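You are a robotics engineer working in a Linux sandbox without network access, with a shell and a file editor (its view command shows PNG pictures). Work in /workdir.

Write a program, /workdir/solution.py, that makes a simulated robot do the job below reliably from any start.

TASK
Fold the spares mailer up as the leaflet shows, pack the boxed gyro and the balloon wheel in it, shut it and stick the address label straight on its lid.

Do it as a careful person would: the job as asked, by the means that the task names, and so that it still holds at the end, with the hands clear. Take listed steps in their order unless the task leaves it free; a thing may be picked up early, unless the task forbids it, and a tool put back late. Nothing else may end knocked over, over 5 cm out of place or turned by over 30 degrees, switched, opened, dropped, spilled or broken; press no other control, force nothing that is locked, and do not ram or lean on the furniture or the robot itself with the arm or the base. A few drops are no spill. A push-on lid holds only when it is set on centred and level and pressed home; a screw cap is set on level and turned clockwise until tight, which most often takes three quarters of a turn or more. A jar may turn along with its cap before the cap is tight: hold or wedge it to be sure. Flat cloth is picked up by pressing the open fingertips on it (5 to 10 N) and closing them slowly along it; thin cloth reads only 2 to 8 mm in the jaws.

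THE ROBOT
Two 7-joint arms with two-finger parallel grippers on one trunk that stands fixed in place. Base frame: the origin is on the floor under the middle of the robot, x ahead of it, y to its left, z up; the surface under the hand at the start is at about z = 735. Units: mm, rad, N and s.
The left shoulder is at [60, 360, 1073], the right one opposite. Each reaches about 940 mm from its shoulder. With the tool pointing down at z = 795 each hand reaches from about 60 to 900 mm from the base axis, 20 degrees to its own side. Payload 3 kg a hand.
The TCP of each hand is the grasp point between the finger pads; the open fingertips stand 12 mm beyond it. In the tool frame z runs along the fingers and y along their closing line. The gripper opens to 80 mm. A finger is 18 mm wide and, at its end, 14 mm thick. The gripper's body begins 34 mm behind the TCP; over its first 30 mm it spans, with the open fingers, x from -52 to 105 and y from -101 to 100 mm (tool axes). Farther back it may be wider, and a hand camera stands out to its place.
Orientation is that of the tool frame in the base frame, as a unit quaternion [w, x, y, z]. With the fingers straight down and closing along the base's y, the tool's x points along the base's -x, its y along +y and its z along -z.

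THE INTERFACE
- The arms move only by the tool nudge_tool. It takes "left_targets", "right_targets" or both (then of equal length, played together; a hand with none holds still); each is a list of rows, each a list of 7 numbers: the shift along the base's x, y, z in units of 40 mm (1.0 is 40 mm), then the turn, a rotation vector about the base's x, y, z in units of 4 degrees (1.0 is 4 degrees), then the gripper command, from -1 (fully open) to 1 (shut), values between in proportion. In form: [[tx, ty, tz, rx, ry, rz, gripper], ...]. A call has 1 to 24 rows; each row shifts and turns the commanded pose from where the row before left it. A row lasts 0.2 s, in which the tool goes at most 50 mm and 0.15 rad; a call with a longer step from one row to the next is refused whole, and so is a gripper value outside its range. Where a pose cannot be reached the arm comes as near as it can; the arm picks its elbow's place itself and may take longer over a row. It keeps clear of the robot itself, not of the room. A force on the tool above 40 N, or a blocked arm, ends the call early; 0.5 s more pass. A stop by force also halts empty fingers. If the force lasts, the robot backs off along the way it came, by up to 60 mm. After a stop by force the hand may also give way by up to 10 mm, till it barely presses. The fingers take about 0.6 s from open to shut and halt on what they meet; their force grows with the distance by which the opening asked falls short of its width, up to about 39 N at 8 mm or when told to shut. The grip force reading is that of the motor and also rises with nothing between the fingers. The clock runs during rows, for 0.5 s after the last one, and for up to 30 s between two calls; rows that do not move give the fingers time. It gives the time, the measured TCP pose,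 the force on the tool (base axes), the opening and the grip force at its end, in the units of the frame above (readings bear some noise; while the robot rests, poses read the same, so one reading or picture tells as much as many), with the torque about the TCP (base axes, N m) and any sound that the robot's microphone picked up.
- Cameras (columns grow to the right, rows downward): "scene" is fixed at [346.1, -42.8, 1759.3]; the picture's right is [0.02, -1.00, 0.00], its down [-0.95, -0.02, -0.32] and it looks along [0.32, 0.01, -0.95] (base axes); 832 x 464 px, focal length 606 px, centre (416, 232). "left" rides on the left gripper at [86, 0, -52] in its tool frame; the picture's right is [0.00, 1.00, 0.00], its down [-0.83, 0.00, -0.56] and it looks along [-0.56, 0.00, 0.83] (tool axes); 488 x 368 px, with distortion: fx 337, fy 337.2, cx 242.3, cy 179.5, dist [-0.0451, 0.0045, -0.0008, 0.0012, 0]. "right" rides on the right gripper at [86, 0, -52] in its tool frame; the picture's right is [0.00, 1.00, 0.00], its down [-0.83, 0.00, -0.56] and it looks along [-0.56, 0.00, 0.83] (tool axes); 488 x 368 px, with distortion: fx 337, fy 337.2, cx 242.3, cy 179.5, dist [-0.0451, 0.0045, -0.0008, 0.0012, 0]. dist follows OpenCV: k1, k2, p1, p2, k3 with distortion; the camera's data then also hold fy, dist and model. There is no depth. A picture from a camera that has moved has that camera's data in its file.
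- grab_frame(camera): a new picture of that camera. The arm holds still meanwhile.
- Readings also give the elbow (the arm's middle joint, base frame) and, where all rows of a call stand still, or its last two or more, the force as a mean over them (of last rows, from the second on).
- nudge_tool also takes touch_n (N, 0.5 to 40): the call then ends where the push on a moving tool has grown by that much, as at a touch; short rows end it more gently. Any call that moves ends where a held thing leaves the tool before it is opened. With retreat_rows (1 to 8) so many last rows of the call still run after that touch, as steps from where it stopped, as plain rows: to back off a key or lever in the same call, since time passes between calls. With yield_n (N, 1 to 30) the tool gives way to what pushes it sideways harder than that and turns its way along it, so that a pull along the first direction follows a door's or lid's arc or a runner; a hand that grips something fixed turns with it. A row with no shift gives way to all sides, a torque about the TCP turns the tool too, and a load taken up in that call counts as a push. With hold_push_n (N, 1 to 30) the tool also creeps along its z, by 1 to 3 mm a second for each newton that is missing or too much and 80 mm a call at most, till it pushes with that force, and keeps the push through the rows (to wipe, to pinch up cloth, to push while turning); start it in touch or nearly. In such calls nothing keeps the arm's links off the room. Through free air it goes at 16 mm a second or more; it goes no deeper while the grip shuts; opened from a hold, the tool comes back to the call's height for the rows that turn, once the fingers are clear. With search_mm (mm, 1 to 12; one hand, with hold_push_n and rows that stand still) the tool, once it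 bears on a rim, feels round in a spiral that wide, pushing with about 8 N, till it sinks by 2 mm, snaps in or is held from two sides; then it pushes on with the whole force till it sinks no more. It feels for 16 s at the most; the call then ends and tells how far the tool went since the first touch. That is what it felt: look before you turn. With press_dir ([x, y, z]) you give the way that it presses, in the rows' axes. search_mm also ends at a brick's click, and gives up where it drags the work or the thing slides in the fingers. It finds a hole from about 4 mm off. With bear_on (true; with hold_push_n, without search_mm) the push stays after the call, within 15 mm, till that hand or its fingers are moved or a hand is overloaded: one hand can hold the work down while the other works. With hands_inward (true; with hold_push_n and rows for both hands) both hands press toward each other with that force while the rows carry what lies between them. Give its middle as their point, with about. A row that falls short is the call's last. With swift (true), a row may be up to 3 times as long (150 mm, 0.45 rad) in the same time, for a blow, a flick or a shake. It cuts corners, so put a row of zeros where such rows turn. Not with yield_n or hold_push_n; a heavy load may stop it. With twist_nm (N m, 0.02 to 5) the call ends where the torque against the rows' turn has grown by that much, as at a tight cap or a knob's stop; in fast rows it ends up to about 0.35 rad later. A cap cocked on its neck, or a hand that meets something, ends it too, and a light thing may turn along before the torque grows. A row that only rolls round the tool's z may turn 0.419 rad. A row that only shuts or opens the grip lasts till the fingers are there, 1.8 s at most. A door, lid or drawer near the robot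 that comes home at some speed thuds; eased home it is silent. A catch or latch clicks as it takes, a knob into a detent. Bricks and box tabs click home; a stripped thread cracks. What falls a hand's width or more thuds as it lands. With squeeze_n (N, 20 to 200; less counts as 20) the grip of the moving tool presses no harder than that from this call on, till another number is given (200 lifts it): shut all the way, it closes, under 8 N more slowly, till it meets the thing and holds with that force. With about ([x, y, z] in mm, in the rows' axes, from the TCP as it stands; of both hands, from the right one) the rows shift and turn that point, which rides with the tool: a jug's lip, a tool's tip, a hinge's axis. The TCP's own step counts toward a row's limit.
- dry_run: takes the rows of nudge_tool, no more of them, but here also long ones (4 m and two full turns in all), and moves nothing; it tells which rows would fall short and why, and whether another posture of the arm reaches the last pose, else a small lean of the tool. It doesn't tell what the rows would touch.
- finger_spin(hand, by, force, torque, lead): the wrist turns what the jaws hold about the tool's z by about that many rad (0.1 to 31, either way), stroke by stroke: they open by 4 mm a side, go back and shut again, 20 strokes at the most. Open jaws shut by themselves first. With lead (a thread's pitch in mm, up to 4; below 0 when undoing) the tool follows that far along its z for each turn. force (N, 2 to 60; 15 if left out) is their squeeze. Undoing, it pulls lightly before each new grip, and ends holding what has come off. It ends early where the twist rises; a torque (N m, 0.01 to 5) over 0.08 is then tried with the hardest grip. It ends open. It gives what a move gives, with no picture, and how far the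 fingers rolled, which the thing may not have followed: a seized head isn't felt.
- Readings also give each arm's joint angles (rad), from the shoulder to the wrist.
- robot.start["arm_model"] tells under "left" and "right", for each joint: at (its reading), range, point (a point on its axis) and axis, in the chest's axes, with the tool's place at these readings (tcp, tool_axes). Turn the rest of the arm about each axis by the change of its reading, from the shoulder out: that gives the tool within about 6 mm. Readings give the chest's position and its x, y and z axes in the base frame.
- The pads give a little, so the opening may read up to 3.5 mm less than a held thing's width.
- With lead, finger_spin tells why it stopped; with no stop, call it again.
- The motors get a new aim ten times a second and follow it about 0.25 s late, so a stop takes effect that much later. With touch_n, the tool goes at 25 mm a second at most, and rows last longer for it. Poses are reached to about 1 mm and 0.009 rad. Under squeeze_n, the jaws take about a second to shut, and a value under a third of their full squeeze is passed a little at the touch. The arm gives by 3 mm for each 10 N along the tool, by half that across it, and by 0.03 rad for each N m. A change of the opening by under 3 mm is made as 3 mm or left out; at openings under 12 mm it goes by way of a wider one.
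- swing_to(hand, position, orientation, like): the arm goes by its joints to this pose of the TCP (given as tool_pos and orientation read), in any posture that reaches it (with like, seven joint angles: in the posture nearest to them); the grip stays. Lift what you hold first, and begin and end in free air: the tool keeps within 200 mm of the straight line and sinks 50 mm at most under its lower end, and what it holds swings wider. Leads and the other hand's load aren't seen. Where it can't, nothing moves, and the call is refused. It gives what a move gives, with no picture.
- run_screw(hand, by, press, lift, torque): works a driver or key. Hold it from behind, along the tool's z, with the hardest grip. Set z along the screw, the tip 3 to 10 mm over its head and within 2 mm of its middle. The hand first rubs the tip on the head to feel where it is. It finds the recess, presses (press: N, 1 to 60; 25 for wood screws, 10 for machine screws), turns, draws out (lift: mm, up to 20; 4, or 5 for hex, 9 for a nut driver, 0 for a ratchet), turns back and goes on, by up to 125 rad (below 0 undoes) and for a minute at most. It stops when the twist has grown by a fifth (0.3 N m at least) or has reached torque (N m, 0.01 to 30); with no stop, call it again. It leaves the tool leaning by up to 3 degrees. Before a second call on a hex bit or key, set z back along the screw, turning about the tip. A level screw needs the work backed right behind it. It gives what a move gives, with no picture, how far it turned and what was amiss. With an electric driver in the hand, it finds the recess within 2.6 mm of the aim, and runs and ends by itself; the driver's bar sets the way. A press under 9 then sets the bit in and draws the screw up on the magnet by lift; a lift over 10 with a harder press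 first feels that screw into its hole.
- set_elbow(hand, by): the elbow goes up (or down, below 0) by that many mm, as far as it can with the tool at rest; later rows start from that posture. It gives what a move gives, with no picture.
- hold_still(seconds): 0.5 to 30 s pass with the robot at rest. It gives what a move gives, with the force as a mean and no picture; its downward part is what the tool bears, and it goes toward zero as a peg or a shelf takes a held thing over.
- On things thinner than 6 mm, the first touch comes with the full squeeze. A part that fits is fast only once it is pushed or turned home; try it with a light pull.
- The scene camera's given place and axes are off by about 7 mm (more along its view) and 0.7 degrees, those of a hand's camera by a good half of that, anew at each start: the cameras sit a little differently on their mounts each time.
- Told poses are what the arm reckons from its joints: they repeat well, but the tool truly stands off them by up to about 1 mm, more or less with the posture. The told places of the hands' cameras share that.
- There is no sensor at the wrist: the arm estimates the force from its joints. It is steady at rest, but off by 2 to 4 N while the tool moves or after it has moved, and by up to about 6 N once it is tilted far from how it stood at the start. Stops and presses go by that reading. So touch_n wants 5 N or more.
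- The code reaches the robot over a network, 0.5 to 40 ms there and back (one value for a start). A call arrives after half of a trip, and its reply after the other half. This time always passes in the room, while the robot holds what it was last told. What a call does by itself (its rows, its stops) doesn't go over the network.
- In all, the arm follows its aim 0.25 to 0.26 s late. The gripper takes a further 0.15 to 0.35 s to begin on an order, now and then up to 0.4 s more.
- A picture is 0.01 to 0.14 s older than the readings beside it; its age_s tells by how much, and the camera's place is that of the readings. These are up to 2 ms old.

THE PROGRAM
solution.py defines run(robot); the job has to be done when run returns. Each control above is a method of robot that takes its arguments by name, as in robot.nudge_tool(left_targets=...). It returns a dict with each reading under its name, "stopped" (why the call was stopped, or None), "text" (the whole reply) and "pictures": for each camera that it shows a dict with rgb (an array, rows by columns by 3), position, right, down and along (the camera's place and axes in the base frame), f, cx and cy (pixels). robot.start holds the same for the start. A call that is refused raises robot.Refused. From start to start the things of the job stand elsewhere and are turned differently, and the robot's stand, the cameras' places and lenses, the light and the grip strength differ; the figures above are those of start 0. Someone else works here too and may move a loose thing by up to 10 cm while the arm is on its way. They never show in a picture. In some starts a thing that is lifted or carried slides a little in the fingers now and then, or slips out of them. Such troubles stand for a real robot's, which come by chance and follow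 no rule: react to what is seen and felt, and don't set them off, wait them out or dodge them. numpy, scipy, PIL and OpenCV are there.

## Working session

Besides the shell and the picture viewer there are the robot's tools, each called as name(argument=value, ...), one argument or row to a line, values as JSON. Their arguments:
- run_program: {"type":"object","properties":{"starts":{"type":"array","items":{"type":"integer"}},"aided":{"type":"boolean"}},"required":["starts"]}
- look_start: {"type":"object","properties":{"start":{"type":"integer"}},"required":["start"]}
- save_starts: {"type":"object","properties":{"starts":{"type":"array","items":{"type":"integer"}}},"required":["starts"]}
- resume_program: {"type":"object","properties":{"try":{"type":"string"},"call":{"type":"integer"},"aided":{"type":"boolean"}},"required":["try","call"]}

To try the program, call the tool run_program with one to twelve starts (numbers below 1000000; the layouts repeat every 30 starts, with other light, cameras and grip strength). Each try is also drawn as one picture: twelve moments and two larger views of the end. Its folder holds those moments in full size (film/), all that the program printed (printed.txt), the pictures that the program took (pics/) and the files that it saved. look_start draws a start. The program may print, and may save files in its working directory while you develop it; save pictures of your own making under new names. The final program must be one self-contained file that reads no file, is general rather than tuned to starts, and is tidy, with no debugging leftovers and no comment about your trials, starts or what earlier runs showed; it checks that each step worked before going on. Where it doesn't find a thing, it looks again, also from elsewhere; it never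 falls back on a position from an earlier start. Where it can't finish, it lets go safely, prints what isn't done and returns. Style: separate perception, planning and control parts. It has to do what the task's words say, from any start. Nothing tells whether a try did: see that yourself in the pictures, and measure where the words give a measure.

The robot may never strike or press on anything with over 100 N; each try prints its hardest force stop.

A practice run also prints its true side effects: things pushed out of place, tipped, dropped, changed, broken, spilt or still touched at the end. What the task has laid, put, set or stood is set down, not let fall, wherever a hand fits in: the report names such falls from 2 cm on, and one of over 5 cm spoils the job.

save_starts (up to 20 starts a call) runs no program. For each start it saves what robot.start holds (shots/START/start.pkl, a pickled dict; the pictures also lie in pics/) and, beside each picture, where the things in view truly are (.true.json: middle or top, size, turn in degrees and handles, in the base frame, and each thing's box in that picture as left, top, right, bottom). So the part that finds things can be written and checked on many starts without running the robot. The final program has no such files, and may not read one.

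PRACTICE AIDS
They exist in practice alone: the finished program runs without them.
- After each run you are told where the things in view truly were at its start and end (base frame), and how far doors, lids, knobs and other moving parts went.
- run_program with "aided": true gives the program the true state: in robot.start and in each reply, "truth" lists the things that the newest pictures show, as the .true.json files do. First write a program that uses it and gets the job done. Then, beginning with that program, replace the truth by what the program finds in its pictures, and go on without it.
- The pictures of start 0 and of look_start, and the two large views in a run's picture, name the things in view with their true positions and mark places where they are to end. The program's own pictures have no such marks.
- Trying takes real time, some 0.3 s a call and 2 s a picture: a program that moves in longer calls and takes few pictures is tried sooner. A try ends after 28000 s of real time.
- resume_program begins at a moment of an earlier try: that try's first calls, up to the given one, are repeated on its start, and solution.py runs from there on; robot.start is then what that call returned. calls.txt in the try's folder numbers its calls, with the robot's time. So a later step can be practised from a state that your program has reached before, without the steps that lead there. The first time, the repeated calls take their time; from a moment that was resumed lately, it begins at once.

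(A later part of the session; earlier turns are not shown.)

```bash
cd /workdir && cat src/e_plan.py
```

```text
# ------------------------------------------------------------------ planning

DOWN = np.diag([-1.0, 1.0, -1.0])
OPEN, SHUT = 80.0, 0.0
PALM = 34.0
ELBOW_LOW, ELBOW_OUT, ELBOW_MIDWAY, ELBOW_UP, ELBOW_IN = 80, 60, 38, 18, -5


class Plan:
    """Poses of one hand in a frame, mirrored so that v counts toward the hand's own side."""

    def __init__(self, frame, hand):
        self.frame, self.hand, self.side = frame, hand, SIDE[hand]

    def at(self, u, v, z, opening, spin=0, back=0, out=0, point=(0, 0, 12)):
        """The pose that puts a point of the tool at u, v, z.

        From pointing down with its camera toward the robot, the hand spins its camera to its own
        side, then leans away from the robot (back) and to its own side (out).
        """
        side = self.side
        axes = self.frame.axes @ rot_x(-side * out) @ rot_y(back) @ rot_z(-side * spin) @ DOWN
        offset = axes @ (point[0], side * point[1], point[2])
        return Pose(self.frame.point((u, side * v, z)) - offset, axes, opening)

    def shifted(self, pose, u, v, z):
        return pose._replace(position=pose.position + self.frame.axes @ (u, self.side * v, z))


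class LookPlan(Plan):
    """Places for a hand's camera."""

    def overviews(self):
        return [self.at(-10, 190, 380, OPEN, back=15), self.at(90, 150, 380, OPEN, back=15),
                self.at(10, 200, 330, OPEN, back=10, out=-20), self.at(-50, 170, 300, OPEN, back=20)]

    def calibration(self):
        return [self.at(70, 190, 260, OPEN, 90, out=-15), self.corner(),
                self.at(-10, 140, 260, OPEN, back=15)]

    def side_views(self):
        return [self.at(60, 320, 280, OPEN, back=10), self.at(130, 330, 330, OPEN, back=10, out=-15),
                self.at(-30, 230, 330, OPEN, back=5), self.at(60, 280, 300, OPEN, 90)]

    def aloft(self):
        return self.at(0, 230, 270, OPEN, 40)

    def overhead(self):
        return self.at(0, 20, 230, OPEN, 40)

    def corner(self):
        return self.at(-20, 190, 170, OPEN, 40)

    def beside(self):
        return self.at(10, 210, 190, OPEN, 90)

    def above(self):
        return self.at(-20, 0, 170, OPEN, back=8)

    def above_aslant(self):
        return self.at(-15, 25, 185, OPEN, 35, 8)

    def behind(self):
        return self.at(90, 70, 200, OPEN, 150)

    def behind_aslant(self):
        return self.at(60, 100, 190, OPEN, 120)


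class PushPlan(Plan):
    """Sliding the flat blank with shut fingertips against its edges."""

    def _tip(self, edge, gap, z):
        return self.at(edge * (66 + gap), 185, z, SHUT, spin=-90)

    def edge_toward(self, goal):
        """1 if this side has to be pushed on its rear edge to reach the goal, -1 for its front edge."""
        return 1 if goal.local(self.frame.point((0, self.side * 185, 0)))[0] > -3 else -1

    def hover(self, goal):
        return Leg(self._tip(self.edge_toward(goal), 8, 120), self._tip(self.edge_toward(goal), 8, 50))

    def lengthwise(self, goal):
        edge, end = self.edge_toward(goal), PushPlan(goal, self.hand)
        return [Leg(self._tip(edge, 8, 4), step=15), Leg(self._tip(edge, 8, -1.5), step=GENTLE),
                Leg(end._tip(edge, 0, -1.5), step=5), Leg(end._tip(edge, 5, 0), end._tip(edge, 5, 120))]

    def inward(self, distance, station):
        """Push on the side wall's end or, if the hand would come near the feeder there, on the front ear."""
        near = max(station.local(self.frame.point((u, self.side * v, 0)))[0] for u, v in ((0, 345), (27, 260)))
        u, touch = (-25, 237) if near < 74 else (-80, 162)

        def tip(v, z):
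            return self.at(u, touch + v, z, SHUT)
        return [Leg(tip(9, 120), tip(9, 4)), Leg(tip(9, -1.5), step=GENTLE),
                Leg(tip(-distance, -1.5), step=5), Leg(tip(5 - distance, 0), tip(5 - distance, 120))]


class BackWallPlan(Plan):
    """Creasing the back wall: one hand works from the front and one from the rear."""

    def _pin(self, z):
        return self.at(101, 60, z, SHUT, 180, 25, 10, (7, -10, 12))

    def to_pin(self):
        return Leg(self.at(90, 150, 120, SHUT, 60), self._pin(60), self._pin(6))

    def pin(self):
        return Leg(self._pin(-6), step=GENTLE)

    def unpin(self):
        return Leg(self.at(110, 70, 40, SHUT, 180, 15, 10), self.at(150, 120, 200, SHUT, 180),
                   self.at(205, 160, 205, OPEN, 165))

    def to_front_edge(self):
        return Leg(self.at(-105, 90, 120, SHUT, 15), self.at(-140, 75, 30, SHUT, 15, -8, -12),
                   self.at(-140, 75, -15, SHUT, 15, -14, -12))

    def _under_base(self, angle):
        v, out = np.interp(angle, (45, 90), (75, 84)), np.interp(angle, (20, 60, 100), (-12, 14, 26))
        radius, u, along = (170.5, 56.5, -10) if angle < 66 else (148, 55, 12)
        return self.at(u - radius * cos(angle), v, radius * sin(angle), SHUT, 15, -24, out, (-9, 9, along))

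    def lift_base(self):
        return [Leg(self.shifted(self._under_base(0), -10, 0, -7), *map(self._under_base, (0, 2, 4, 7, 10, 14, 20)),
                    step=8),
                Leg(*map(self._under_base, range(30, 81, 10))), Leg(*map(self._under_base, (90, 103)))]

    def lower_base(self):
        return Leg(*map(self._under_base, (90, 80, 70, 60, 50, 45)))

    def _over_base(self, u, z):
        return self.at(u, 40, z, SHUT, back=-5)

    def around_base(self):
        return Leg(self.at(-97, 65, 97, SHUT, 10, -15), self._over_base(-108, 172), self._over_base(-40, 175))

    def tip_base_down(self):
        """Laying the base flat again raises the back wall and the lid."""
        arc = [self._over_base(56.5 - 150 * cos(a), 150 * sin(a) + 4) for a in (60, 50, 40, 30, 20, 10, 3)]
        return [Leg(*arc, step=20), self.off_base()]

    def _on_base(self, z):
        return self.at(-48, 0, z, OPEN, back=-20, point=(7, 0, 12))

    def to_base(self):
        return Leg(self._on_base(40), self._on_base(6))

    def hold_base(self):
        return Leg(self._on_base(-6), step=GENTLE)

    def off_base(self):
        return Leg(self.at(-70, 20, 50, OPEN, back=-15), self.at(-70, 150, 170, OPEN, 40))

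    def _behind(self, u, z, back, spin=180, v=99, out=10):
        return self.at(u, v, z, OPEN, spin, back, out, (-9, 46, 12))

    def _on_wall(self, angle):
        return self._behind(56.5 + 46 * cos(angle) + 1.5 * sin(angle), 46 * sin(angle) - 1.5 * cos(angle),
                            25, 180, np.interp(angle, (100, 125), (99, 78)),
                            np.interp(angle, (105, 135), (10, 2)))

    def around_lid(self):
        return Leg(self.at(205, 200, 240, OPEN, 160))

    def to_rear(self):
        return Leg(self._behind(228, 170, 0, 160, 105), self._behind(228, 40, 0, 160, 105))

    def overfold(self):
        return [Leg(self._behind(195, 35, 5, 170), self._behind(150, 35, 18), self._behind(100, 42, 25),
                    self._on_wall(80), self._on_wall(90), step=22),
                Leg(*map(self._on_wall, (100, 110, 120, 135)), step=6),
                Leg(*map(self._on_wall, (145, 150, 155, 160)), step=2.5)]

    def overfold_to(self, angle):
        return Leg(self._on_wall(angle), step=GENTLE)

    def release(self):
        return [Leg(*map(self._on_wall, (135, 125, 110, 95)), step=12),
                Leg(self._behind(110, 50, 20), self._behind(160, 80, 10), step=20),
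                Leg(self.at(185, 170, 260, OPEN, 180), self.at(70, 220, 240, OPEN, 90))]


class FrontWallPlan(Plan):
    """Raising the front wall, and holding the box by it."""

    GRIP_AT = {"left": 80, "right": 68}

    def _on_base(self, z):
        return self.at(-10, 85, z, OPEN, -12)

    def to_base(self):
        return Leg(self.at(-10, 150, 220, OPEN, -12), self._on_base(100), self._on_base(5))

    def hold_base(self):
        return Leg(self._on_base(-6), step=GENTLE)

    def off_base(self):
        return Leg(self.at(-10, 120, 90, OPEN, -12), self.at(-30, 170, 130, OPEN, 40))

    def _at_edge(self, angle):
        return self.at(-56.5 - 57.5 * cos(angle), self.GRIP_AT[self.hand], 57.5 * sin(angle), 44, 90, -24,
                       np.interp(angle, (45, 70), (-8, 0)), (0, -22, 0))

    def to_edge(self):
        return Leg(self.at(-100, 80, 120, 44, 90), self.at(-110, self.GRIP_AT[self.hand], 45, 44, 90, -12, -8),
                   self.shifted(self._at_edge(0), -8, 0, 20))

    def astride(self, opening, z=30.0):
        return self.at(-56.5 + 0.03 * z, self.GRIP_AT[self.hand], z, opening, 90, 2)

    def raise_wall(self):
        return [Leg(self.shifted(self._at_edge(0), -6, 0, 0), step=15),
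                Leg(*map(self._at_edge, (0, 5, 10, 20, 30, 45, 60, 70)), step=8),
                Leg(self.astride(44), step=8), Leg(self.astride(16))]

    def take(self):
        return [Leg(self.at(-60, 140, 110, 40, 90), self.astride(40, 80), self.astride(40)),
                Leg(self.astride(SHUT))]

    def slide(self):
        return [Leg(self.astride(SHUT, 30.5), step=10), Leg(self.astride(SHUT, 28), step=GENTLE)]

    def let_go(self):
        return [Leg(self.astride(40, 28)), Leg(self.astride(40, 90), self.at(-50, 190, 130, OPEN, 90))]


class SideWallPlan(Plan):
    """Folding in the two ears of one side, then rolling its wall over them into the slots."""

    EAR_OVERFOLD = 158

    def _hook(self, u, v, opening=OPEN, raised=0):
        return self.at(u, v, np.interp(u, (30, 97), (22, 30)), opening, 90,
                       np.interp(u, (50, 97), (0, -11)), 30, (0, opening / 2, 12 + raised))

    def _back_ear(self, angle, z=None):
        z = np.interp(angle, (100, 125, 150), (35, 22, 12)) if z is None else z
        along = np.interp(angle, (70, 95), (0, 12))
        return self.at(58 - 42 * sin(angle) + 1.5 * cos(angle), 95 + 42 * cos(angle) + 1.5 * sin(angle),
                       z + 0.85 * (12 - along), OPEN, 0, np.interp(angle, (20, 90), (-30, -22)), 0,
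                       (np.interp(angle, (80, 100), (9, -9)), -53, along))

    def _front_ear(self, angle):
        return self.at(-56.5 + 35 * sin(angle) - 1.5 * cos(angle), 95 + 35 * cos(angle) + 1.5 * sin(angle),
                       25, OPEN, 0, np.interp(angle, (70, 110), (-8, 4)), 0,
                       (np.interp(angle, (80, 100), (-9, 9)), -53, 12))

    def hook_back_ear(self):
        """Creasing the back wall has bent its ears backward; a finger pulls one forward again."""
        hooked = self._hook(55, 137, 50)
        return [Leg(self._hook(97, 150, raised=70), self._hook(97, 138), step=30),
                Leg(self._hook(55, 137), hooked, hooked, hooked, self._hook(20, 134, 50), step=15),
                Leg(self._hook(35, 137, 50), self._hook(40, 150, 50, 45), self.at(10, 215, 70, OPEN, 10, 5),
                    step=30)]

    def back_ear(self):
        """The legs that fold the back ear far over, and those that leave it."""
        start = self._back_ear(8)
        fold = [Leg(self.shifted(start, -25, 40, 25), self.shifted(start, 0, 25, 0), start, step=30),
                Leg(*map(self._back_ear, (25, 40, 55, 70, 80, 90, 100)), step=20),
                Leg(*map(self._back_ear, np.linspace(100, self.EAR_OVERFOLD, 6)[1:]), step=8)]
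        arc = [self._back_ear(angle, 12) for angle in (140, 125, 110, 95)]
        return fold, [Leg(*arc, self.shifted(arc[-1], -5, 25, 0), step=12),
                      Leg(self.shifted(self._back_ear(70), -10, 40, 10))]

    def front_ear(self):
        start = self._front_ear(0)
        fold = [Leg(self.shifted(start, 40, 35, 55)),
                Leg(self.shifted(start, 20, 35, 0), self.shifted(start, -8, 35, 0),
                    self.shifted(start, -8, 0, 0), step=30),
                Leg(*map(self._front_ear, np.linspace(0, self.EAR_OVERFOLD, 13)), step=20)]
        arc = [self._front_ear(angle) for angle in (140, 125, 110, 95, 80, 70)]
        return fold, [Leg(*arc, self.shifted(arc[-1], 10, 30, 10), step=20)]

    def away_from(self, pose):
        return Leg(self.shifted(pose, -10, 5, 60), self.shifted(pose, -20, 70, 90), step=15)

    def right_back_wall(self):
        """Dragging the top of the back ear forward stands the back wall fully upright."""
        def tip(u, z):
            return self.at(u, 93, z, SHUT, back=-15, point=(9, 0, 12))
        return [Leg(tip(34, 80), tip(39, 64)), Leg(tip(38, 56.5), tip(26, 51.5), tip(22, 51.5), step=2),
                Leg(tip(21, 62), step=4), Leg(tip(0, 85))]

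    def _finger(self, v, z, out, opening=SHUT, face=13):
        """The inner finger's tip at v, z: its outer face, or with face=0 its pad."""
        return self.at(0, v, z, opening, out=out, point=(0, -opening / 2 - face, 12))

    def raise_wall(self):
        curl = [(216.5, 3, 0), (215, 10, 8), (212.5, 19, 16), (207, 29, 22), (200, 36, 25), (178, 38, 25),
                (170, 52, 25)]
        return [Leg(self._finger(227, 60, 0), self._finger(227, 4, 0)),
                Leg(self._finger(227, -2, 0), self._finger(217, -2, 0), step=GENTLE),
                Leg(*(self._finger(*place) for place in curl), step=5),
                Leg(self._finger(158, 70, 25), self._finger(140, 86, 25), self._finger(120, 97, 25), step=10),
                Leg(self._finger(120, 97, 25, OPEN), self._finger(97, 103, 25, OPEN), step=8)]

    def over_sprung_wall(self):
        return [Leg(self._finger(97, 140, 25, OPEN), self._finger(97, 103, 25, OPEN), step=25)]

    def _astride(self, z, opening, v=94.5):
        return self.at(0, v, z, opening)

    def roll_wall(self):
        arc = [self._finger(95 + 46 * cos(a), 61 + 46 * sin(a), 25, np.interp(a, (130, 165), (OPEN, 60)))
               for a in (105, 120, 135, 150, 165)]
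        return [Leg(*arc, self._finger(50, 59, 25, 55, 0), step=10),
                Leg(self._finger(53, 38, 20, 49.5, 0), self._finger(68, 24, 8, 32, 0), step=5),
                Leg(self._astride(24, 22, 90), step=2),
                Leg(self._astride(24, SHUT, 93), self._astride(24, SHUT))]

    def palm_at(self, pose):
        """The palm's v and z."""
        _, v, z = self.frame.local(pose.position + pose.axes @ (0, 0, -PALM))
        return self.side * v, z

    def close_on_tabs(self, v):
        """With the palm on the wall's top, the jaws draw the tabs over their slots without clamping the wall."""
        def palm(z, opening):
            return self.at(0, v, z, opening, point=(0, 0, -PALM))
        return [Leg(palm(70, 26), palm(70, 26), palm(66, 26), step=4), Leg(palm(55, 26), step=GENTLE),
                Leg(palm(55, 10)), Leg(palm(50, 10), step=1), Leg(palm(50, 26))]

    def sweep_tabs(self, v):
        """With the palm on the wall's top, one finger sweeps the tabs over their slots."""
        def palm(z, out):
            return self.at(0, v, z, 36, out=out, point=(0, -13, -PALM))
        return [Leg(palm(68, 15), step=10), Leg(palm(54, 15), palm(54, -19), step=GENTLE, turn=1.5),
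                Leg(palm(54, -1), palm(49, -1), step=GENTLE, turn=3)]

    def leave_wall(self):
        return Leg(self._astride(25, 36), self._astride(90, 60))


class PackPlan(Plan):
    """Carrying a thing from the board into the box; the frame is the box's."""

    def __init__(self, frame, hand, shape, state):
        super().__init__(frame, hand)
        self.thing = Plan(Frame.on_board(state["x"], state["y"]), hand)
        self.u, self.v, _ = self.frame.local(self.thing.frame.origin) * (1, self.side, 1)
        if shape is GYRO:
            self.spin = (110 - state["yaw"]) % 180 - 20
        else:
            self.spin = 0 if self.v > 220 else 90

    def over_thing(self, z, opening=OPEN):
        return self.thing.at(0, 0, z, opening, self.spin)

    def hover(self):
        return Leg(self.over_thing(150), self.over_thing(60))

    def descend(self):
        return Leg(self.over_thing(25), self.over_thing(4), step=12)

    def carry(self, v):
        """Low over the board and wide of the lid's wing, then up and over the wall."""
        lifted = self.over_thing(30, SHUT)
        return Leg(lifted, self.shifted(lifted, 0, max(265 - self.v, 0), 0), self.at(-5, 265, 30, SHUT),
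                   self.at(-5, 215, 78, SHUT), self.at(2, v, 78, SHUT), self.at(2, v, 35, SHUT), step=30)

    def set_down(self, v):
        return Leg(self.at(2, v, 15.5, SHUT), step=4)


class LidPlan(Plan):
    """Creasing the wings and the tuck flap, and shutting the lid.

    rise is the lid's angle above its shut place.
    """

    UPRIGHT = 95
    TUCKED = 112

    def __init__(self, frame, hand):
        super().__init__(frame, hand)
        self.lid = Plan(frame.moved((HALF_BASE, 0, WALL), rot_y(self.UPRIGHT - 90)), hand)

    def _flap(self, rise, opening, above=0):
        return self.at(HALF_BASE - LID * cos(rise), 40, WALL + LID * sin(rise) + 22 + above, opening, 90)

    def over_flap(self, rise):
        return Leg(self.at(30, 170, 260, OPEN, 90), self._flap(rise, OPEN, 50))

    def pinch_flap(self, rise):
        return [Leg(self._flap(rise, OPEN), step=20), Leg(self._flap(rise, SHUT))]

    def stand_lid(self, rise):
        return Leg(*(self._flap(a, SHUT) for a in np.linspace(rise, self.UPRIGHT, 4)[1:]), step=8)

    def leave_flap(self):
        return [Leg(self._flap(self.UPRIGHT, 60)),
                Leg(self._flap(self.UPRIGHT, 60, 50), self.at(70, 170, 235, 66, 90, out=20))]

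    def _wing(self, angle, beside=0, behind=0):
        radius = np.interp(angle, (0, 45, 80, 100, 170), (35, 35, 44, 33, 30))
        ahead = radius * sin(angle) - 1.5 * cos(angle) - behind
        opening = 66 if angle <= 100 else 2 * ahead - 3
        return self.lid.at(-ahead, 87 + radius * cos(angle) + 1.5 * sin(angle) + beside,
                           np.interp(angle, (30, 110), (72, 56)), opening, 90, 0,
                           np.interp(angle, (20, 110), (48, 66)),
                           (-9, -opening / 2 - np.interp(angle, (80, 100), (14, 0)), 12))

    def beside_wing(self):
        return Leg(self.at(30, 230, 170, 66, 80, out=20), self._wing(0, 65, 22))

    def fold_wing(self):
        return [Leg(self._wing(0, 45, 22), self._wing(0, 0, 22), step=30),
                Leg(*map(self._wing, (0, 15, 30, 45, 60, 80, 100)), step=14),
                Leg(*map(self._wing, range(110, 161, 10)), step=8)]

    def pinch_wing(self, lower=0):
        return self.lid.at(-1.5, 57, 56 - lower, SHUT, 90, 0, 66, (-9, 0, 12))

    def leave_wing(self):
        return [Leg(*map(self._wing, (160, 145, 130, 115, 100)), self._wing(100, 25), step=8),
                Leg(self._wing(100, 70))]

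    @staticmethod
    def _on_flap(rise, tuck, radius):
        """The flap's crease, and a point on the flap's outer face, as u and z."""
        crease = np.array([HALF_BASE - LID * cos(rise), WALL + LID * sin(rise)])
        slope = rise - tuck
        return crease, crease + [1.5 * sin(slope) - radius * cos(slope), 1.5 * cos(slope) + radius * sin(slope)]

    def _tuck(self, tuck):
        u, z = self._on_flap(self.UPRIGHT, tuck, 35)[1]
        face = np.interp(self.UPRIGHT - tuck, (-10, 10), (0, 14))
        return self.at(u, 25, z, 70, 90, point=(0, -35 - face, 12))

    def _straddle(self, rise, tuck, radius, back, slack=0):
        """One fingertip on the flap and the other on the lid, which holds the crease between them."""
        crease, (u, z) = self._on_flap(rise, tuck, radius)
        normal = np.array([sin(rise), cos(rise)])
        opening = ((crease - (u, z)) @ normal + 1.5) / (normal @ (cos(back), -sin(back))) + slack
        return self.at(u, 25, z, opening, 90, back, point=(0, -opening / 2, 12))

    def to_flap(self):
        return Leg(self.at(75, 150, 240, 70, 90, out=15), self.shifted(self._tuck(0), 15, 40, 45))

    def fold_flap(self):
        return [Leg(self.shifted(self._tuck(0), 15, 0, 0)),
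                Leg(*map(self._tuck, (0, 20, 40, 60, 75, 90, 105, self.TUCKED)), step=12),
                Leg(*(self._straddle(self.UPRIGHT, self.TUCKED, 35, 0, slack)
                      for slack in (30, 22, 14, 6, 2)), step=6)]

    def _on_side_wall(self, depth):
        return self.at(0, 99.5 - 0.27 * depth, 59.5 - depth, 70, 90, out=38, point=(-2, 0, 12))

    def hold_side_wall(self):
        return [Leg(self.at(0, 170, 130, 70, 90, out=38), self._on_side_wall(-35), self._on_side_wall(-8),
                    step=25), Leg(self._on_side_wall(9), step=GENTLE)]

    def leave_side_wall(self):
        return Leg(self._on_side_wall(-40), step=10)

    def guide_flap_in(self):
        stages = [(85, 110, 35, -2), (65, 110, 35, -10), (47, 112, 35, -18), (40, 114, 35, -20),
                  (34, 116, 34, -21), (29, 116, 33, -22), (25, 116, 30, -22), (21, 114, 27, -22)]
        return [Leg(self._straddle(*stage), step=8) for stage in stages]

    def _on_lid(self, rise, back=-5, opening=76):
        return self.at(HALF_BASE - 76 * cos(rise) + 1.5 * sin(rise), 25,
                       WALL + 76 * sin(rise) + 1.5 * cos(rise), opening, 90, back, point=(0, opening / 2, 12))

    def push_lid_home(self):
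        return [Leg(self._on_lid(21, -15, 70), step=6), Leg(*map(self._on_lid, (15, 10, 5)), step=3),
                Leg(*map(self._on_lid, (0, -3)), step=GENTLE)]

    def leave_lid(self):
        return Leg(self._on_lid(10), self._on_lid(30), step=8)


class LabelPlan(Plan):
    """Peeling the label off its feeder (in the label's frame) and laying it on the lid (in the box's).

    held tells how the label has slid and turned between the fingers, which the hand makes up for.
    """

    PLACE = 20
    LID_TOP = 60
    LAID = 58
    OVER_LID = (-10, PLACE, 150)
    HELD_TRUE = {"along": 0.0, "across": 0.0, "turn": 0.0, "droop": 6.0}

    def __init__(self, frame, hand, held=HELD_TRUE):
        super().__init__(frame, hand)
        self.held = held

    def tips(self, u, v, z):
        """The frame between the fingertips, with x along the label and z across its face."""
        slanted = self.frame.moved((u, self.side * v, z), rot_y(45) @ rot_z(-self.held["turn"]))
        return slanted.moved((-self.held["along"], -self.held["across"], 0))

    def _pinch(self, u, v, z, opening):
        return Plan(self.tips(u, v, z), self.hand).at(0, 0, 0, opening, 90, -90)

    def hover(self):
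        return Leg(self.at(-20, 20, 200, 40, 90))

    def approach(self):
        return Leg(self.at(-60, 30, 190, 40, 90, -15), self._pinch(-85, 0, 130, 40),
                   self._pinch(-65, 0, LABEL_Z + 4, 40))

    def reach(self):
        return Leg(self._pinch(-45, 0, LABEL_Z + 5, 40), self._pinch(-27, 0, LABEL_Z + 7, 40), step=8)

    def peel(self):
        arc = [self._pinch(s - 21 - (s + 10) * cos(52), 0, LABEL_Z + (s + 10) * sin(52), SHUT)
               for s in (0, 15, 30, 45, 60, 72)]
        return [Leg(*arc, step=4), Leg(self._pinch(-20, 0, 170, SHUT), step=10)]

    def over_lid(self):
        return Leg(self._pinch(*self.OVER_LID, SHUT), step=20)

    def _laying(self, laid, opening=SHUT):
        free = HeldLabel.OVERHANG - laid
        return self._pinch(45 - laid - free * cos(47), self.PLACE, self.LID_TOP + free * sin(47), opening)

    def lay(self):
        return [Leg(self._pinch(-4, self.PLACE, self.LID_TOP + 70, SHUT), step=20),
                Leg(self._pinch(-4, self.PLACE, self.LID_TOP + 59, SHUT), step=3),
                Leg(*map(self._laying, (10, 20, 30, 40, 50, self.LAID)), step=3)]

    def release(self):
        end = self._laying(self.LAID, 12)
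        return [Leg(self.shifted(end, 4, 0, 4)),
                Leg(self.shifted(end, -3, 0, 3), self.shifted(end, -22, 0, 3), step=2),
                Leg(self.shifted(end, -40, 0, 8), step=3), Leg(self.at(-60, 50, 130, 12, 90, -30), step=13)]

    def withdraw(self):
        return Leg(self.at(-30, 150, 190, OPEN, 90, -15), self.at(0, 230, 220, OPEN, 90))

    def _on_label(self, depth):
        spot = Plan(self.frame.moved((21, 12 - self.PLACE, self.LID_TOP), rot_z(-45)), self.hand)
        return spot.at(0, -0.3 * depth, -depth, SHUT, 90, out=45, point=(9, 0, 12))

    def hold_down(self):
        spot = self._on_label(0)
        return [Leg(self.shifted(spot, 50, 60, 90), self.shifted(spot, 15, 15, 25), self._on_label(-6), step=25),
                Leg(self._on_label(7), step=GENTLE)]

    def lift_off(self):
        spot = self._on_label(0)
        return Leg(self.shifted(spot, 15, 15, 25), self.shifted(spot, 30, 150, 100), step=25)

    def dab(self, u):
        """Both fingertips press one stretch of the label on; the frame is the laid label's."""
        def tips(height):
            return self.at(u, 0, self.LID_TOP + height, 30)
        return [Leg(tips(15), tips(3), step=15), Leg(tips(-5), step=GENTLE), Leg(tips(15), step=10)]
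```

```bash
cd /workdir && cat src/a_base.py src/d_control.py
```

```text
"""Fold the spares mailer, pack the gyro and the wheel, shut it and stick the label on.

Parts: geometry (what the things look like), perception (where they are), control (how the
arms move), planning (where the hands go) and the job (the steps and their checks).
Lengths are in mm and angles in degrees. A mailer's frame has u ahead, v to the left and z up
from the middle of its base panel.
"""
import math
import re
from contextlib import suppress
from typing import NamedTuple

import cv2
import numpy as np
from scipy.optimize import least_squares
from scipy.spatial.transform import Rotation, Slerp

HANDS = ("left", "right")
SIDE = {"left": 1, "right": -1}
OTHER = {"left": "right", "right": "left"}


class Trouble(Exception):
    """A step did not work."""


# ------------------------------------------------------------------ geometry

BOARD_Z = 747.0
CARD = 3.0
CARD_Z = BOARD_Z + CARD / 2
HALF_BASE = 56.5
WALL = 57.5
LID = 110.0
LABEL_Z = 822.0 - CARD_Z


def sin(degrees):
    return math.sin(math.radians(degrees))


def cos(degrees):
    return math.cos(math.radians(degrees))


def rot_x(degrees):
    c, s = cos(degrees), sin(degrees)
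    return np.array([[1, 0, 0], [0, c, -s], [0, s, c]])


def rot_y(degrees):
    c, s = cos(degrees), sin(degrees)
    return np.array([[c, 0, s], [0, 1, 0], [-s, 0, c]])


def rot_z(degrees):
    c, s = cos(degrees), sin(degrees)
    return np.array([[c, -s, 0], [s, c, 0], [0, 0, 1]])


class Frame:
    """An origin and axes in the base frame."""

    def __init__(self, origin, axes):
        self.origin = np.asarray(origin, float)
        self.axes = axes

    @classmethod
    def on_board(cls, x, y, yaw=0.0, z=0.0):
        return cls((x, y, CARD_Z + z), rot_z(yaw))

    @classmethod
    def of(cls, state):
        return cls.on_board(state["x"], state["y"], state["yaw"], state.get("z", 0.0))

    def state(self):
        return {"x": self.origin[0], "y": self.origin[1],
                "yaw": math.degrees(math.atan2(self.axes[1, 0], self.axes[0, 0]))}

    def point(self, local):
        return self.origin + np.asarray(local, float) @ self.axes.T

    def local(self, point):
        return (np.asarray(point, float) - self.origin) @ self.axes

    def moved(self, offset, turn=np.eye(3)):
        return Frame(self.point(offset), self.axes @ turn)

    def hinged(self, pivot, turn):
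        return self.moved(pivot - turn @ pivot, turn)


class Slab:
    """A convex outline with a thickness, and points spread along its edges."""

    def __init__(self, outline, low, high, spacing=5.0, blind=()):
        corners = np.array(outline, float)
        if cv2.contourArea(corners.astype(np.float32), True) < 0:
            corners = corners[::-1]
        self.corners, self.high = corners, high
        normals, offsets, points, tangents = [(0, 0, 1), (0, 0, -1)], [high, -low], [], []
        for a, b in zip(corners, np.roll(corners, -1, 0)):
            length = np.linalg.norm(b - a)
            along = (b - a) / length
            normals.append((along[1], -along[0], 0))
            offsets.append(along[1] * a[0] - along[0] * a[1])
            count = max(1, round(length / spacing))
            for k in range(count):
                u, v = a + (b - a) * (k + 0.5) / count
                if not any(u0 < abs(u) < u1 and v0 < abs(v) < v1 for u0, u1, v0, v1 in blind):
                    points += [(u, v, low), (u, v, high)]
                    tangents += [(*along, 0)] * 2
            if high - low > 2 * spacing:
                heights = np.arange(low + spacing / 2, high, spacing)
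                points += [(*a, z) for z in heights]
                tangents += [(0, 0, 1)] * len(heights)
        self.normals, self.offsets = np.array(normals, float), np.array(offsets, float)
        self.points, self.tangents = np.array(points, float), np.array(tangents, float)

    def crossed(self, eye, rays, length=np.inf):
        """Which rays from the eye (all in the slab's own frame) meet it within so many times their length."""
        slope = rays @ self.normals.T
        reach = (self.offsets - self.normals @ eye) / np.where(np.abs(slope) < 1e-12, 1e-12, slope)
        enter = np.where(slope < 0, reach, 0).max(1)
        return enter < np.where(slope >= 0, reach, length).min(1, initial=length)


class Solid:
    """A rigid thing on the board: one slab, placed by x, y and yaw."""

    def __init__(self, name, outline, low, high, colour, turns, spacing=4.0):
        self.name, self.colour, self.turns = name, colour, turns
        self.slabs = {"body": Slab(outline, low, high, spacing)}

    def frames(self, state):
        return {"body": Frame.of(state)}


class Mailer:
    """The die-cut blank: panels that turn about their creases by the angles of a state."""

    name, colour, turns = "mailer", "card", range(-45, 46, 3)

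    def __init__(self):
        def both(half):
            return half + [(u, -v) for u, v in half[::-1]]

        outlines = {
            "base": both([(-56.5, 98), (56.5, 98)]),
            "front": both([(-56.5, 95), (-114, 95)]),
            "back": both([(56.5, 95), (114, 95)]),
            "lid": both([(114, 88), (225, 88)]),
            "tuck": both([(224, 83), (260, 83), (272, 77), (278, 62)]),
        }
        self.creases = {"front": ("base", "u", -56.5), "back": ("base", "u", 56.5),
                        "lid": ("back", "u", 114), "tuck": ("lid", "u", 224)}
        ear = [(59.5, 95), (59.5, 145), (63, 148.6), (96.5, 148.6), (110.4, 124.6), (112.4, 95)]
        wing = [(118, 87), (121, 100.5), (131, 113), (146, 125.6), (164.5, 136.5), (200.3, 136.5), (218.7, 87)]
        flaps = {
            "front ear": ("front", 95, [(-u, v) for u, v in ear]),
            "back ear": ("back", 95, ear),
            "outer": ("base", 98, [(-58, 98), (58, 98), (58, 158), (-58, 158)]),
            "top": ("{} outer", 156.5, [(-54, 156.5), (54, 156.5), (54, 163.5), (-54, 163.5)]),
            "inner": ("{} top", 163.5, [(-54, 163.5), (54, 163.5), (50.7, 220.4), (-50.7, 220.4)]),
            "wing": ("lid", 87, wing),
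        }
        for hand, side in SIDE.items():
            for name, (parent, v_crease, outline) in flaps.items():
                outlines[f"{hand} {name}"] = [(u, side * v) for u, v in outline]
                self.creases[f"{hand} {name}"] = (parent.format(hand), "v", side * v_crease)
        notch_and_tabs = [(105, 120, -1, 14), (15, 45, 215, 225)]
        self.slabs = {name: Slab(outline, -CARD / 2, CARD / 2, blind=notch_and_tabs)
                      for name, outline in outlines.items()}

    def frames(self, state):
        frames = {"base": Frame.of(state)}
        for name, (parent, across, at) in self.creases.items():
            angle = math.copysign(1, at) * state.get(name, 0.0)
            if across == "u":
                frames[name] = frames[parent].hinged(np.array([at, 0, 0]), rot_y(-angle))
            else:
                frames[name] = frames[parent].hinged(np.array([0, at, 0]), rot_x(angle))
        return frames


class HeldLabel:
    """The label as it hangs from the fingertips: slid and turned between them, and drooping."""

    name, colour = "address label", "white"
    OVERHANG = 78

    def __init__(self, tips):
        self.tips, self.slabs = tips, LABEL.slabs

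    def frames(self, state):
        held = self.tips.moved((state["along"], state["across"], 0), rot_z(state["turn"]))
        return {"body": held.moved((0, 0, 0), rot_y(state["droop"])).moved((self.OVERHANG - 45, 0, 0))}


def rectangle(length, width):
    return [(a * length / 2, b * width / 2) for a, b in ((1, 1), (-1, 1), (-1, -1), (1, -1))]


def circle(radius):
    return [(radius * cos(a), radius * sin(a)) for a in range(0, 360, 15)]


MAILER = Mailer()
BOARD = Solid("board", rectangle(394, 894), -1.6, -1.5, "dark", range(-8, 9, 2), 12.0)
GYRO = Solid("boxed gyro", rectangle(45, 75), -1.5, 15.5, "blue", range(-90, 90, 10))
WHEEL = Solid("balloon wheel", circle(12.5), 14.9, 15.0, "yellow", [0])
LABEL = Solid("address label", rectangle(90, 66), -0.1, 0.0, "white", range(-30, 31, 5))


# ------------------------------------------------------------------- control

class Slipped(Trouble):
    """What a hand carried has left its fingers."""


class Blocked(Trouble):
    """A move ended early because the hand met something."""


class Pose(NamedTuple):
    position: np.ndarray
    axes: np.ndarray
    opening: float


class Leg:
    """Poses to pass in one motion, by at most step mm and turn degrees in a row of 0.2 s."""

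    def __init__(self, *poses, step=45.0, turn=8.0):
        self.poses, self.step, self.turn = poses, step, turn

    def rows_between(self, a, b):
        turn = math.degrees(Rotation.from_matrix(b.axes @ a.axes.T).magnitude())
        shift = np.linalg.norm(b.position - a.position)
        return max(1, math.ceil(shift / self.step), math.ceil(turn / self.turn))


GENTLE = 1.7
STIFFNESS = 3.0


def between(a, b, count):
    turning = Slerp([0, 1], Rotation.from_matrix([a.axes, b.axes]))
    return [Pose(a.position + (b.position - a.position) * share, turning(share).as_matrix(), b.opening)
            for share in np.arange(1, count + 1) / count]


class Linkage:
    """One arm's joints. Its swivel is how far the elbow is turned outward from straight up."""

    def __init__(self, start, hand):
        self.model, self.side = start["arm_model"][hand], SIDE[hand]
        self.chest = Frame(start["chest position"], np.array(start["chest axes"]).T)

    def forward(self, joints):
        """The tool's frame, the swivel and the elbow's place at these joint angles."""
        model, link, points = self.model, self.chest, []
        for point, axis, change in zip(np.array(model["point"]), np.array(model["axis"]),
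                                       np.subtract(joints, model["at"])):
            points.append(link.point(point))
            link = link.hinged(point, Rotation.from_rotvec(axis * change).as_matrix())
        to_elbow, to_wrist = points[3] - points[1], points[5] - points[1]
        to_wrist /= np.linalg.norm(to_wrist)
        left = np.cross((0, 0, 1), to_wrist)
        swivel = math.atan2(self.side * to_elbow @ left, to_elbow @ np.cross(to_wrist, left))
        return link.moved(model["tcp"], np.array(model["tool_axes"]).T), math.degrees(swivel), points[3]

    def posture(self, pose, swivel):
        """The joint angles that reach a pose with this swivel."""
        def errors(joints):
            tool, reached, _ = self.forward(joints)
            return [*(tool.origin - pose.position) / 300, math.radians(reached - swivel),
                    *Rotation.from_matrix(tool.axes @ pose.axes.T).as_rotvec()]

        low, high = np.array(self.model["range"]).T
        low[[1, 5]] = 0
        seeds = [(-swivel / 80, 0.7, swivel / 50, 2.1, -swivel / 50, 0.8, roll) for roll in (1.0, -0.5, -2.0)]
        return min((least_squares(errors, seed, bounds=(low, high), max_nfev=40) for seed in seeds),
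                   key=lambda result: result.cost).x


class Arms:
    """Moves the hands through poses and keeps track of where each one is told to be."""

    ROWS_IN_A_CALL = 24

    def __init__(self, robot):
        self.robot, self.reading = robot, robot.start
        self.aim = {hand: self.reached(hand) for hand in HANDS}
        self.linkages = {hand: Linkage(robot.start, hand) for hand in HANDS}

    def reached(self, hand):
        w, x, y, z = self.reading[f"{hand}_orientation"]
        return Pose(np.array(self.reading[f"{hand}_tool_pos"], float),
                    Rotation.from_quat([x, y, z, w]).as_matrix(), self.width(hand))

    def width(self, hand):
        return float(self.reading[f"{hand}_gripper_width"])

    def force(self, hand):
        return float(np.linalg.norm(self.reading[f"{hand}_wrist_force"]))

    def swivel(self, hand):
        return self.linkages[hand].forward(self.reading[f"{hand}_joint angles"])[1]

    def wait(self, seconds):
        self._call(self.robot.hold_still, seconds=seconds)

    def shoot(self, camera):
        return self.robot.grab_frame(camera=camera)["pictures"][camera]

    def move(self, hand, *legs, **options):
        for leg in legs:
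            self.move_both({hand: leg}, **options)

    def move_both(self, legs, carrying=False, **options):
        """Run one leg for each hand named; they pass their poses at the same moments."""
        paths = {hand: [self.aim[hand]] for hand in legs}
        for poses in zip(*(leg.poses for leg in legs.values())):
            targets = dict(zip(legs, poses))
            count = max(legs[hand].rows_between(paths[hand][-1], targets[hand]) for hand in legs)
            for hand, path in paths.items():
                path += between(path[-1], targets[hand], count)
        self._play({hand: path[1:] for hand, path in paths.items()}, carrying, options)

    def grip(self, hand, opening, **options):
        self.move(hand, Leg(self.aim[hand]._replace(opening=opening)), **options)

    def lift(self, hand, height):
        pose = self.aim[hand]
        self.move(hand, Leg(pose._replace(position=np.maximum(pose.position, (-np.inf, -np.inf, height))), step=20))

    def turn_elbow(self, hand, swivel):
        """With the tool at rest, raise or lower an elbow that is already turned outward."""
        linkage = self.linkages[hand]
        _, now, elbow = linkage.forward(self.reading[f"{hand}_joint angles"])
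        _, _, wanted = linkage.forward(linkage.posture(self.aim[hand], swivel))
        if now > 5 and abs(swivel - now) > 6:
            self._call(self.robot.set_elbow, hand=hand, by=float(wanted[2] - elbow[2]))
            self._settle(hand)

    def bear_down(self, hand, force):
        """Lower or ease a hand that rests on the work until it presses with about this force."""
        for _ in range(3):
            missing = force - self.reading[f"{hand}_wrist_force"][2]
            if abs(missing) < 3:
                return
            pose, sink = self.aim[hand], np.clip(missing / STIFFNESS, -6, 3)
            self.move(hand, Leg(pose._replace(position=pose.position - (0, 0, sink)), step=GENTLE))

    def swing(self, hand, pose, swivel):
        """Go to a pose in free air by the joints."""
        posture = self.linkages[hand].posture(pose, swivel).tolist()
        x, y, z, w = Rotation.from_matrix(pose.axes).as_quat().tolist()
        self._call(self.robot.swing_to, hand=hand, position=pose.position.tolist(),
                   orientation=[w, x, y, z], like=posture)
        self._settle(hand)

    def _settle(self, hand):
        self._take_over(hand)
        if self.reading["stopped"]:
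            raise Trouble(f"the {hand} arm {self.reading['stopped'].split(';')[0]}")

    def _call(self, control, **arguments):
        try:
            self.reading = control(**arguments)
        except self.robot.Refused as refusal:
            raise Trouble(f"a move was refused: {refusal}") from refusal

    def _take_over(self, hand):
        self.aim[hand] = self.reached(hand)._replace(opening=self.aim[hand].opening)

    def _rows(self, hand, poses):
        rows = []
        for a, b in zip([self.aim[hand]] + poses, poses):
            turn = np.degrees(Rotation.from_matrix(b.axes @ a.axes.T).as_rotvec())
            rows.append([*((b.position - a.position) / 40).tolist(), *(turn / 4).tolist(),
                         float(np.clip(1 - b.opening / 40, -1, 1))])
        return rows

    def _play(self, paths, carrying, options):
        done, total = 0, len(next(iter(paths.values())))
        while done < total:
            part = {hand: path[done:done + self.ROWS_IN_A_CALL] for hand, path in paths.items()}
            rows = {f"{hand}_targets": self._rows(hand, poses) for hand, poses in part.items()}
            self._call(self.robot.nudge_tool, **rows, **options)
            self.aim.update({hand: poses[-1] for hand, poses in part.items()})
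            why = self.reading["stopped"]
            if not why:
                self._check_arrival(paths)
                done += self.ROWS_IN_A_CALL
                continue
            resting = {hand: self.aim[hand] for hand in HANDS if hand not in paths}
            for hand in HANDS:
                self._take_over(hand)
            self._resume_holding(resting)
            if "left the tool" not in why:
                if "touch_n" in options and "blocked" not in why:
                    return
                raise Blocked(why.split(";")[0])
            if carrying:
                raise Slipped("it slipped out of the fingers")
            row = re.search(r"row (\d+)", why)
            done = min(done + (max(1, int(row.group(1)) - 1) if row else self.ROWS_IN_A_CALL), total - 1)

    def _resume_holding(self, resting):
        """A stop relaxes both arms, so a hand that was holding the work down has to press again."""
        for hand, pose in resting.items():
            if np.linalg.norm(pose.position - self.aim[hand].position) > 1.5:
                self.move(hand, Leg(pose, step=GENTLE))

    def _check_arrival(self, hands):
        for hand in hands:
            if np.linalg.norm(self.reached(hand).position - self.aim[hand].position) > 22:
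                self._take_over(hand)
                raise Trouble(f"the {hand} hand fell short of its pose")
```

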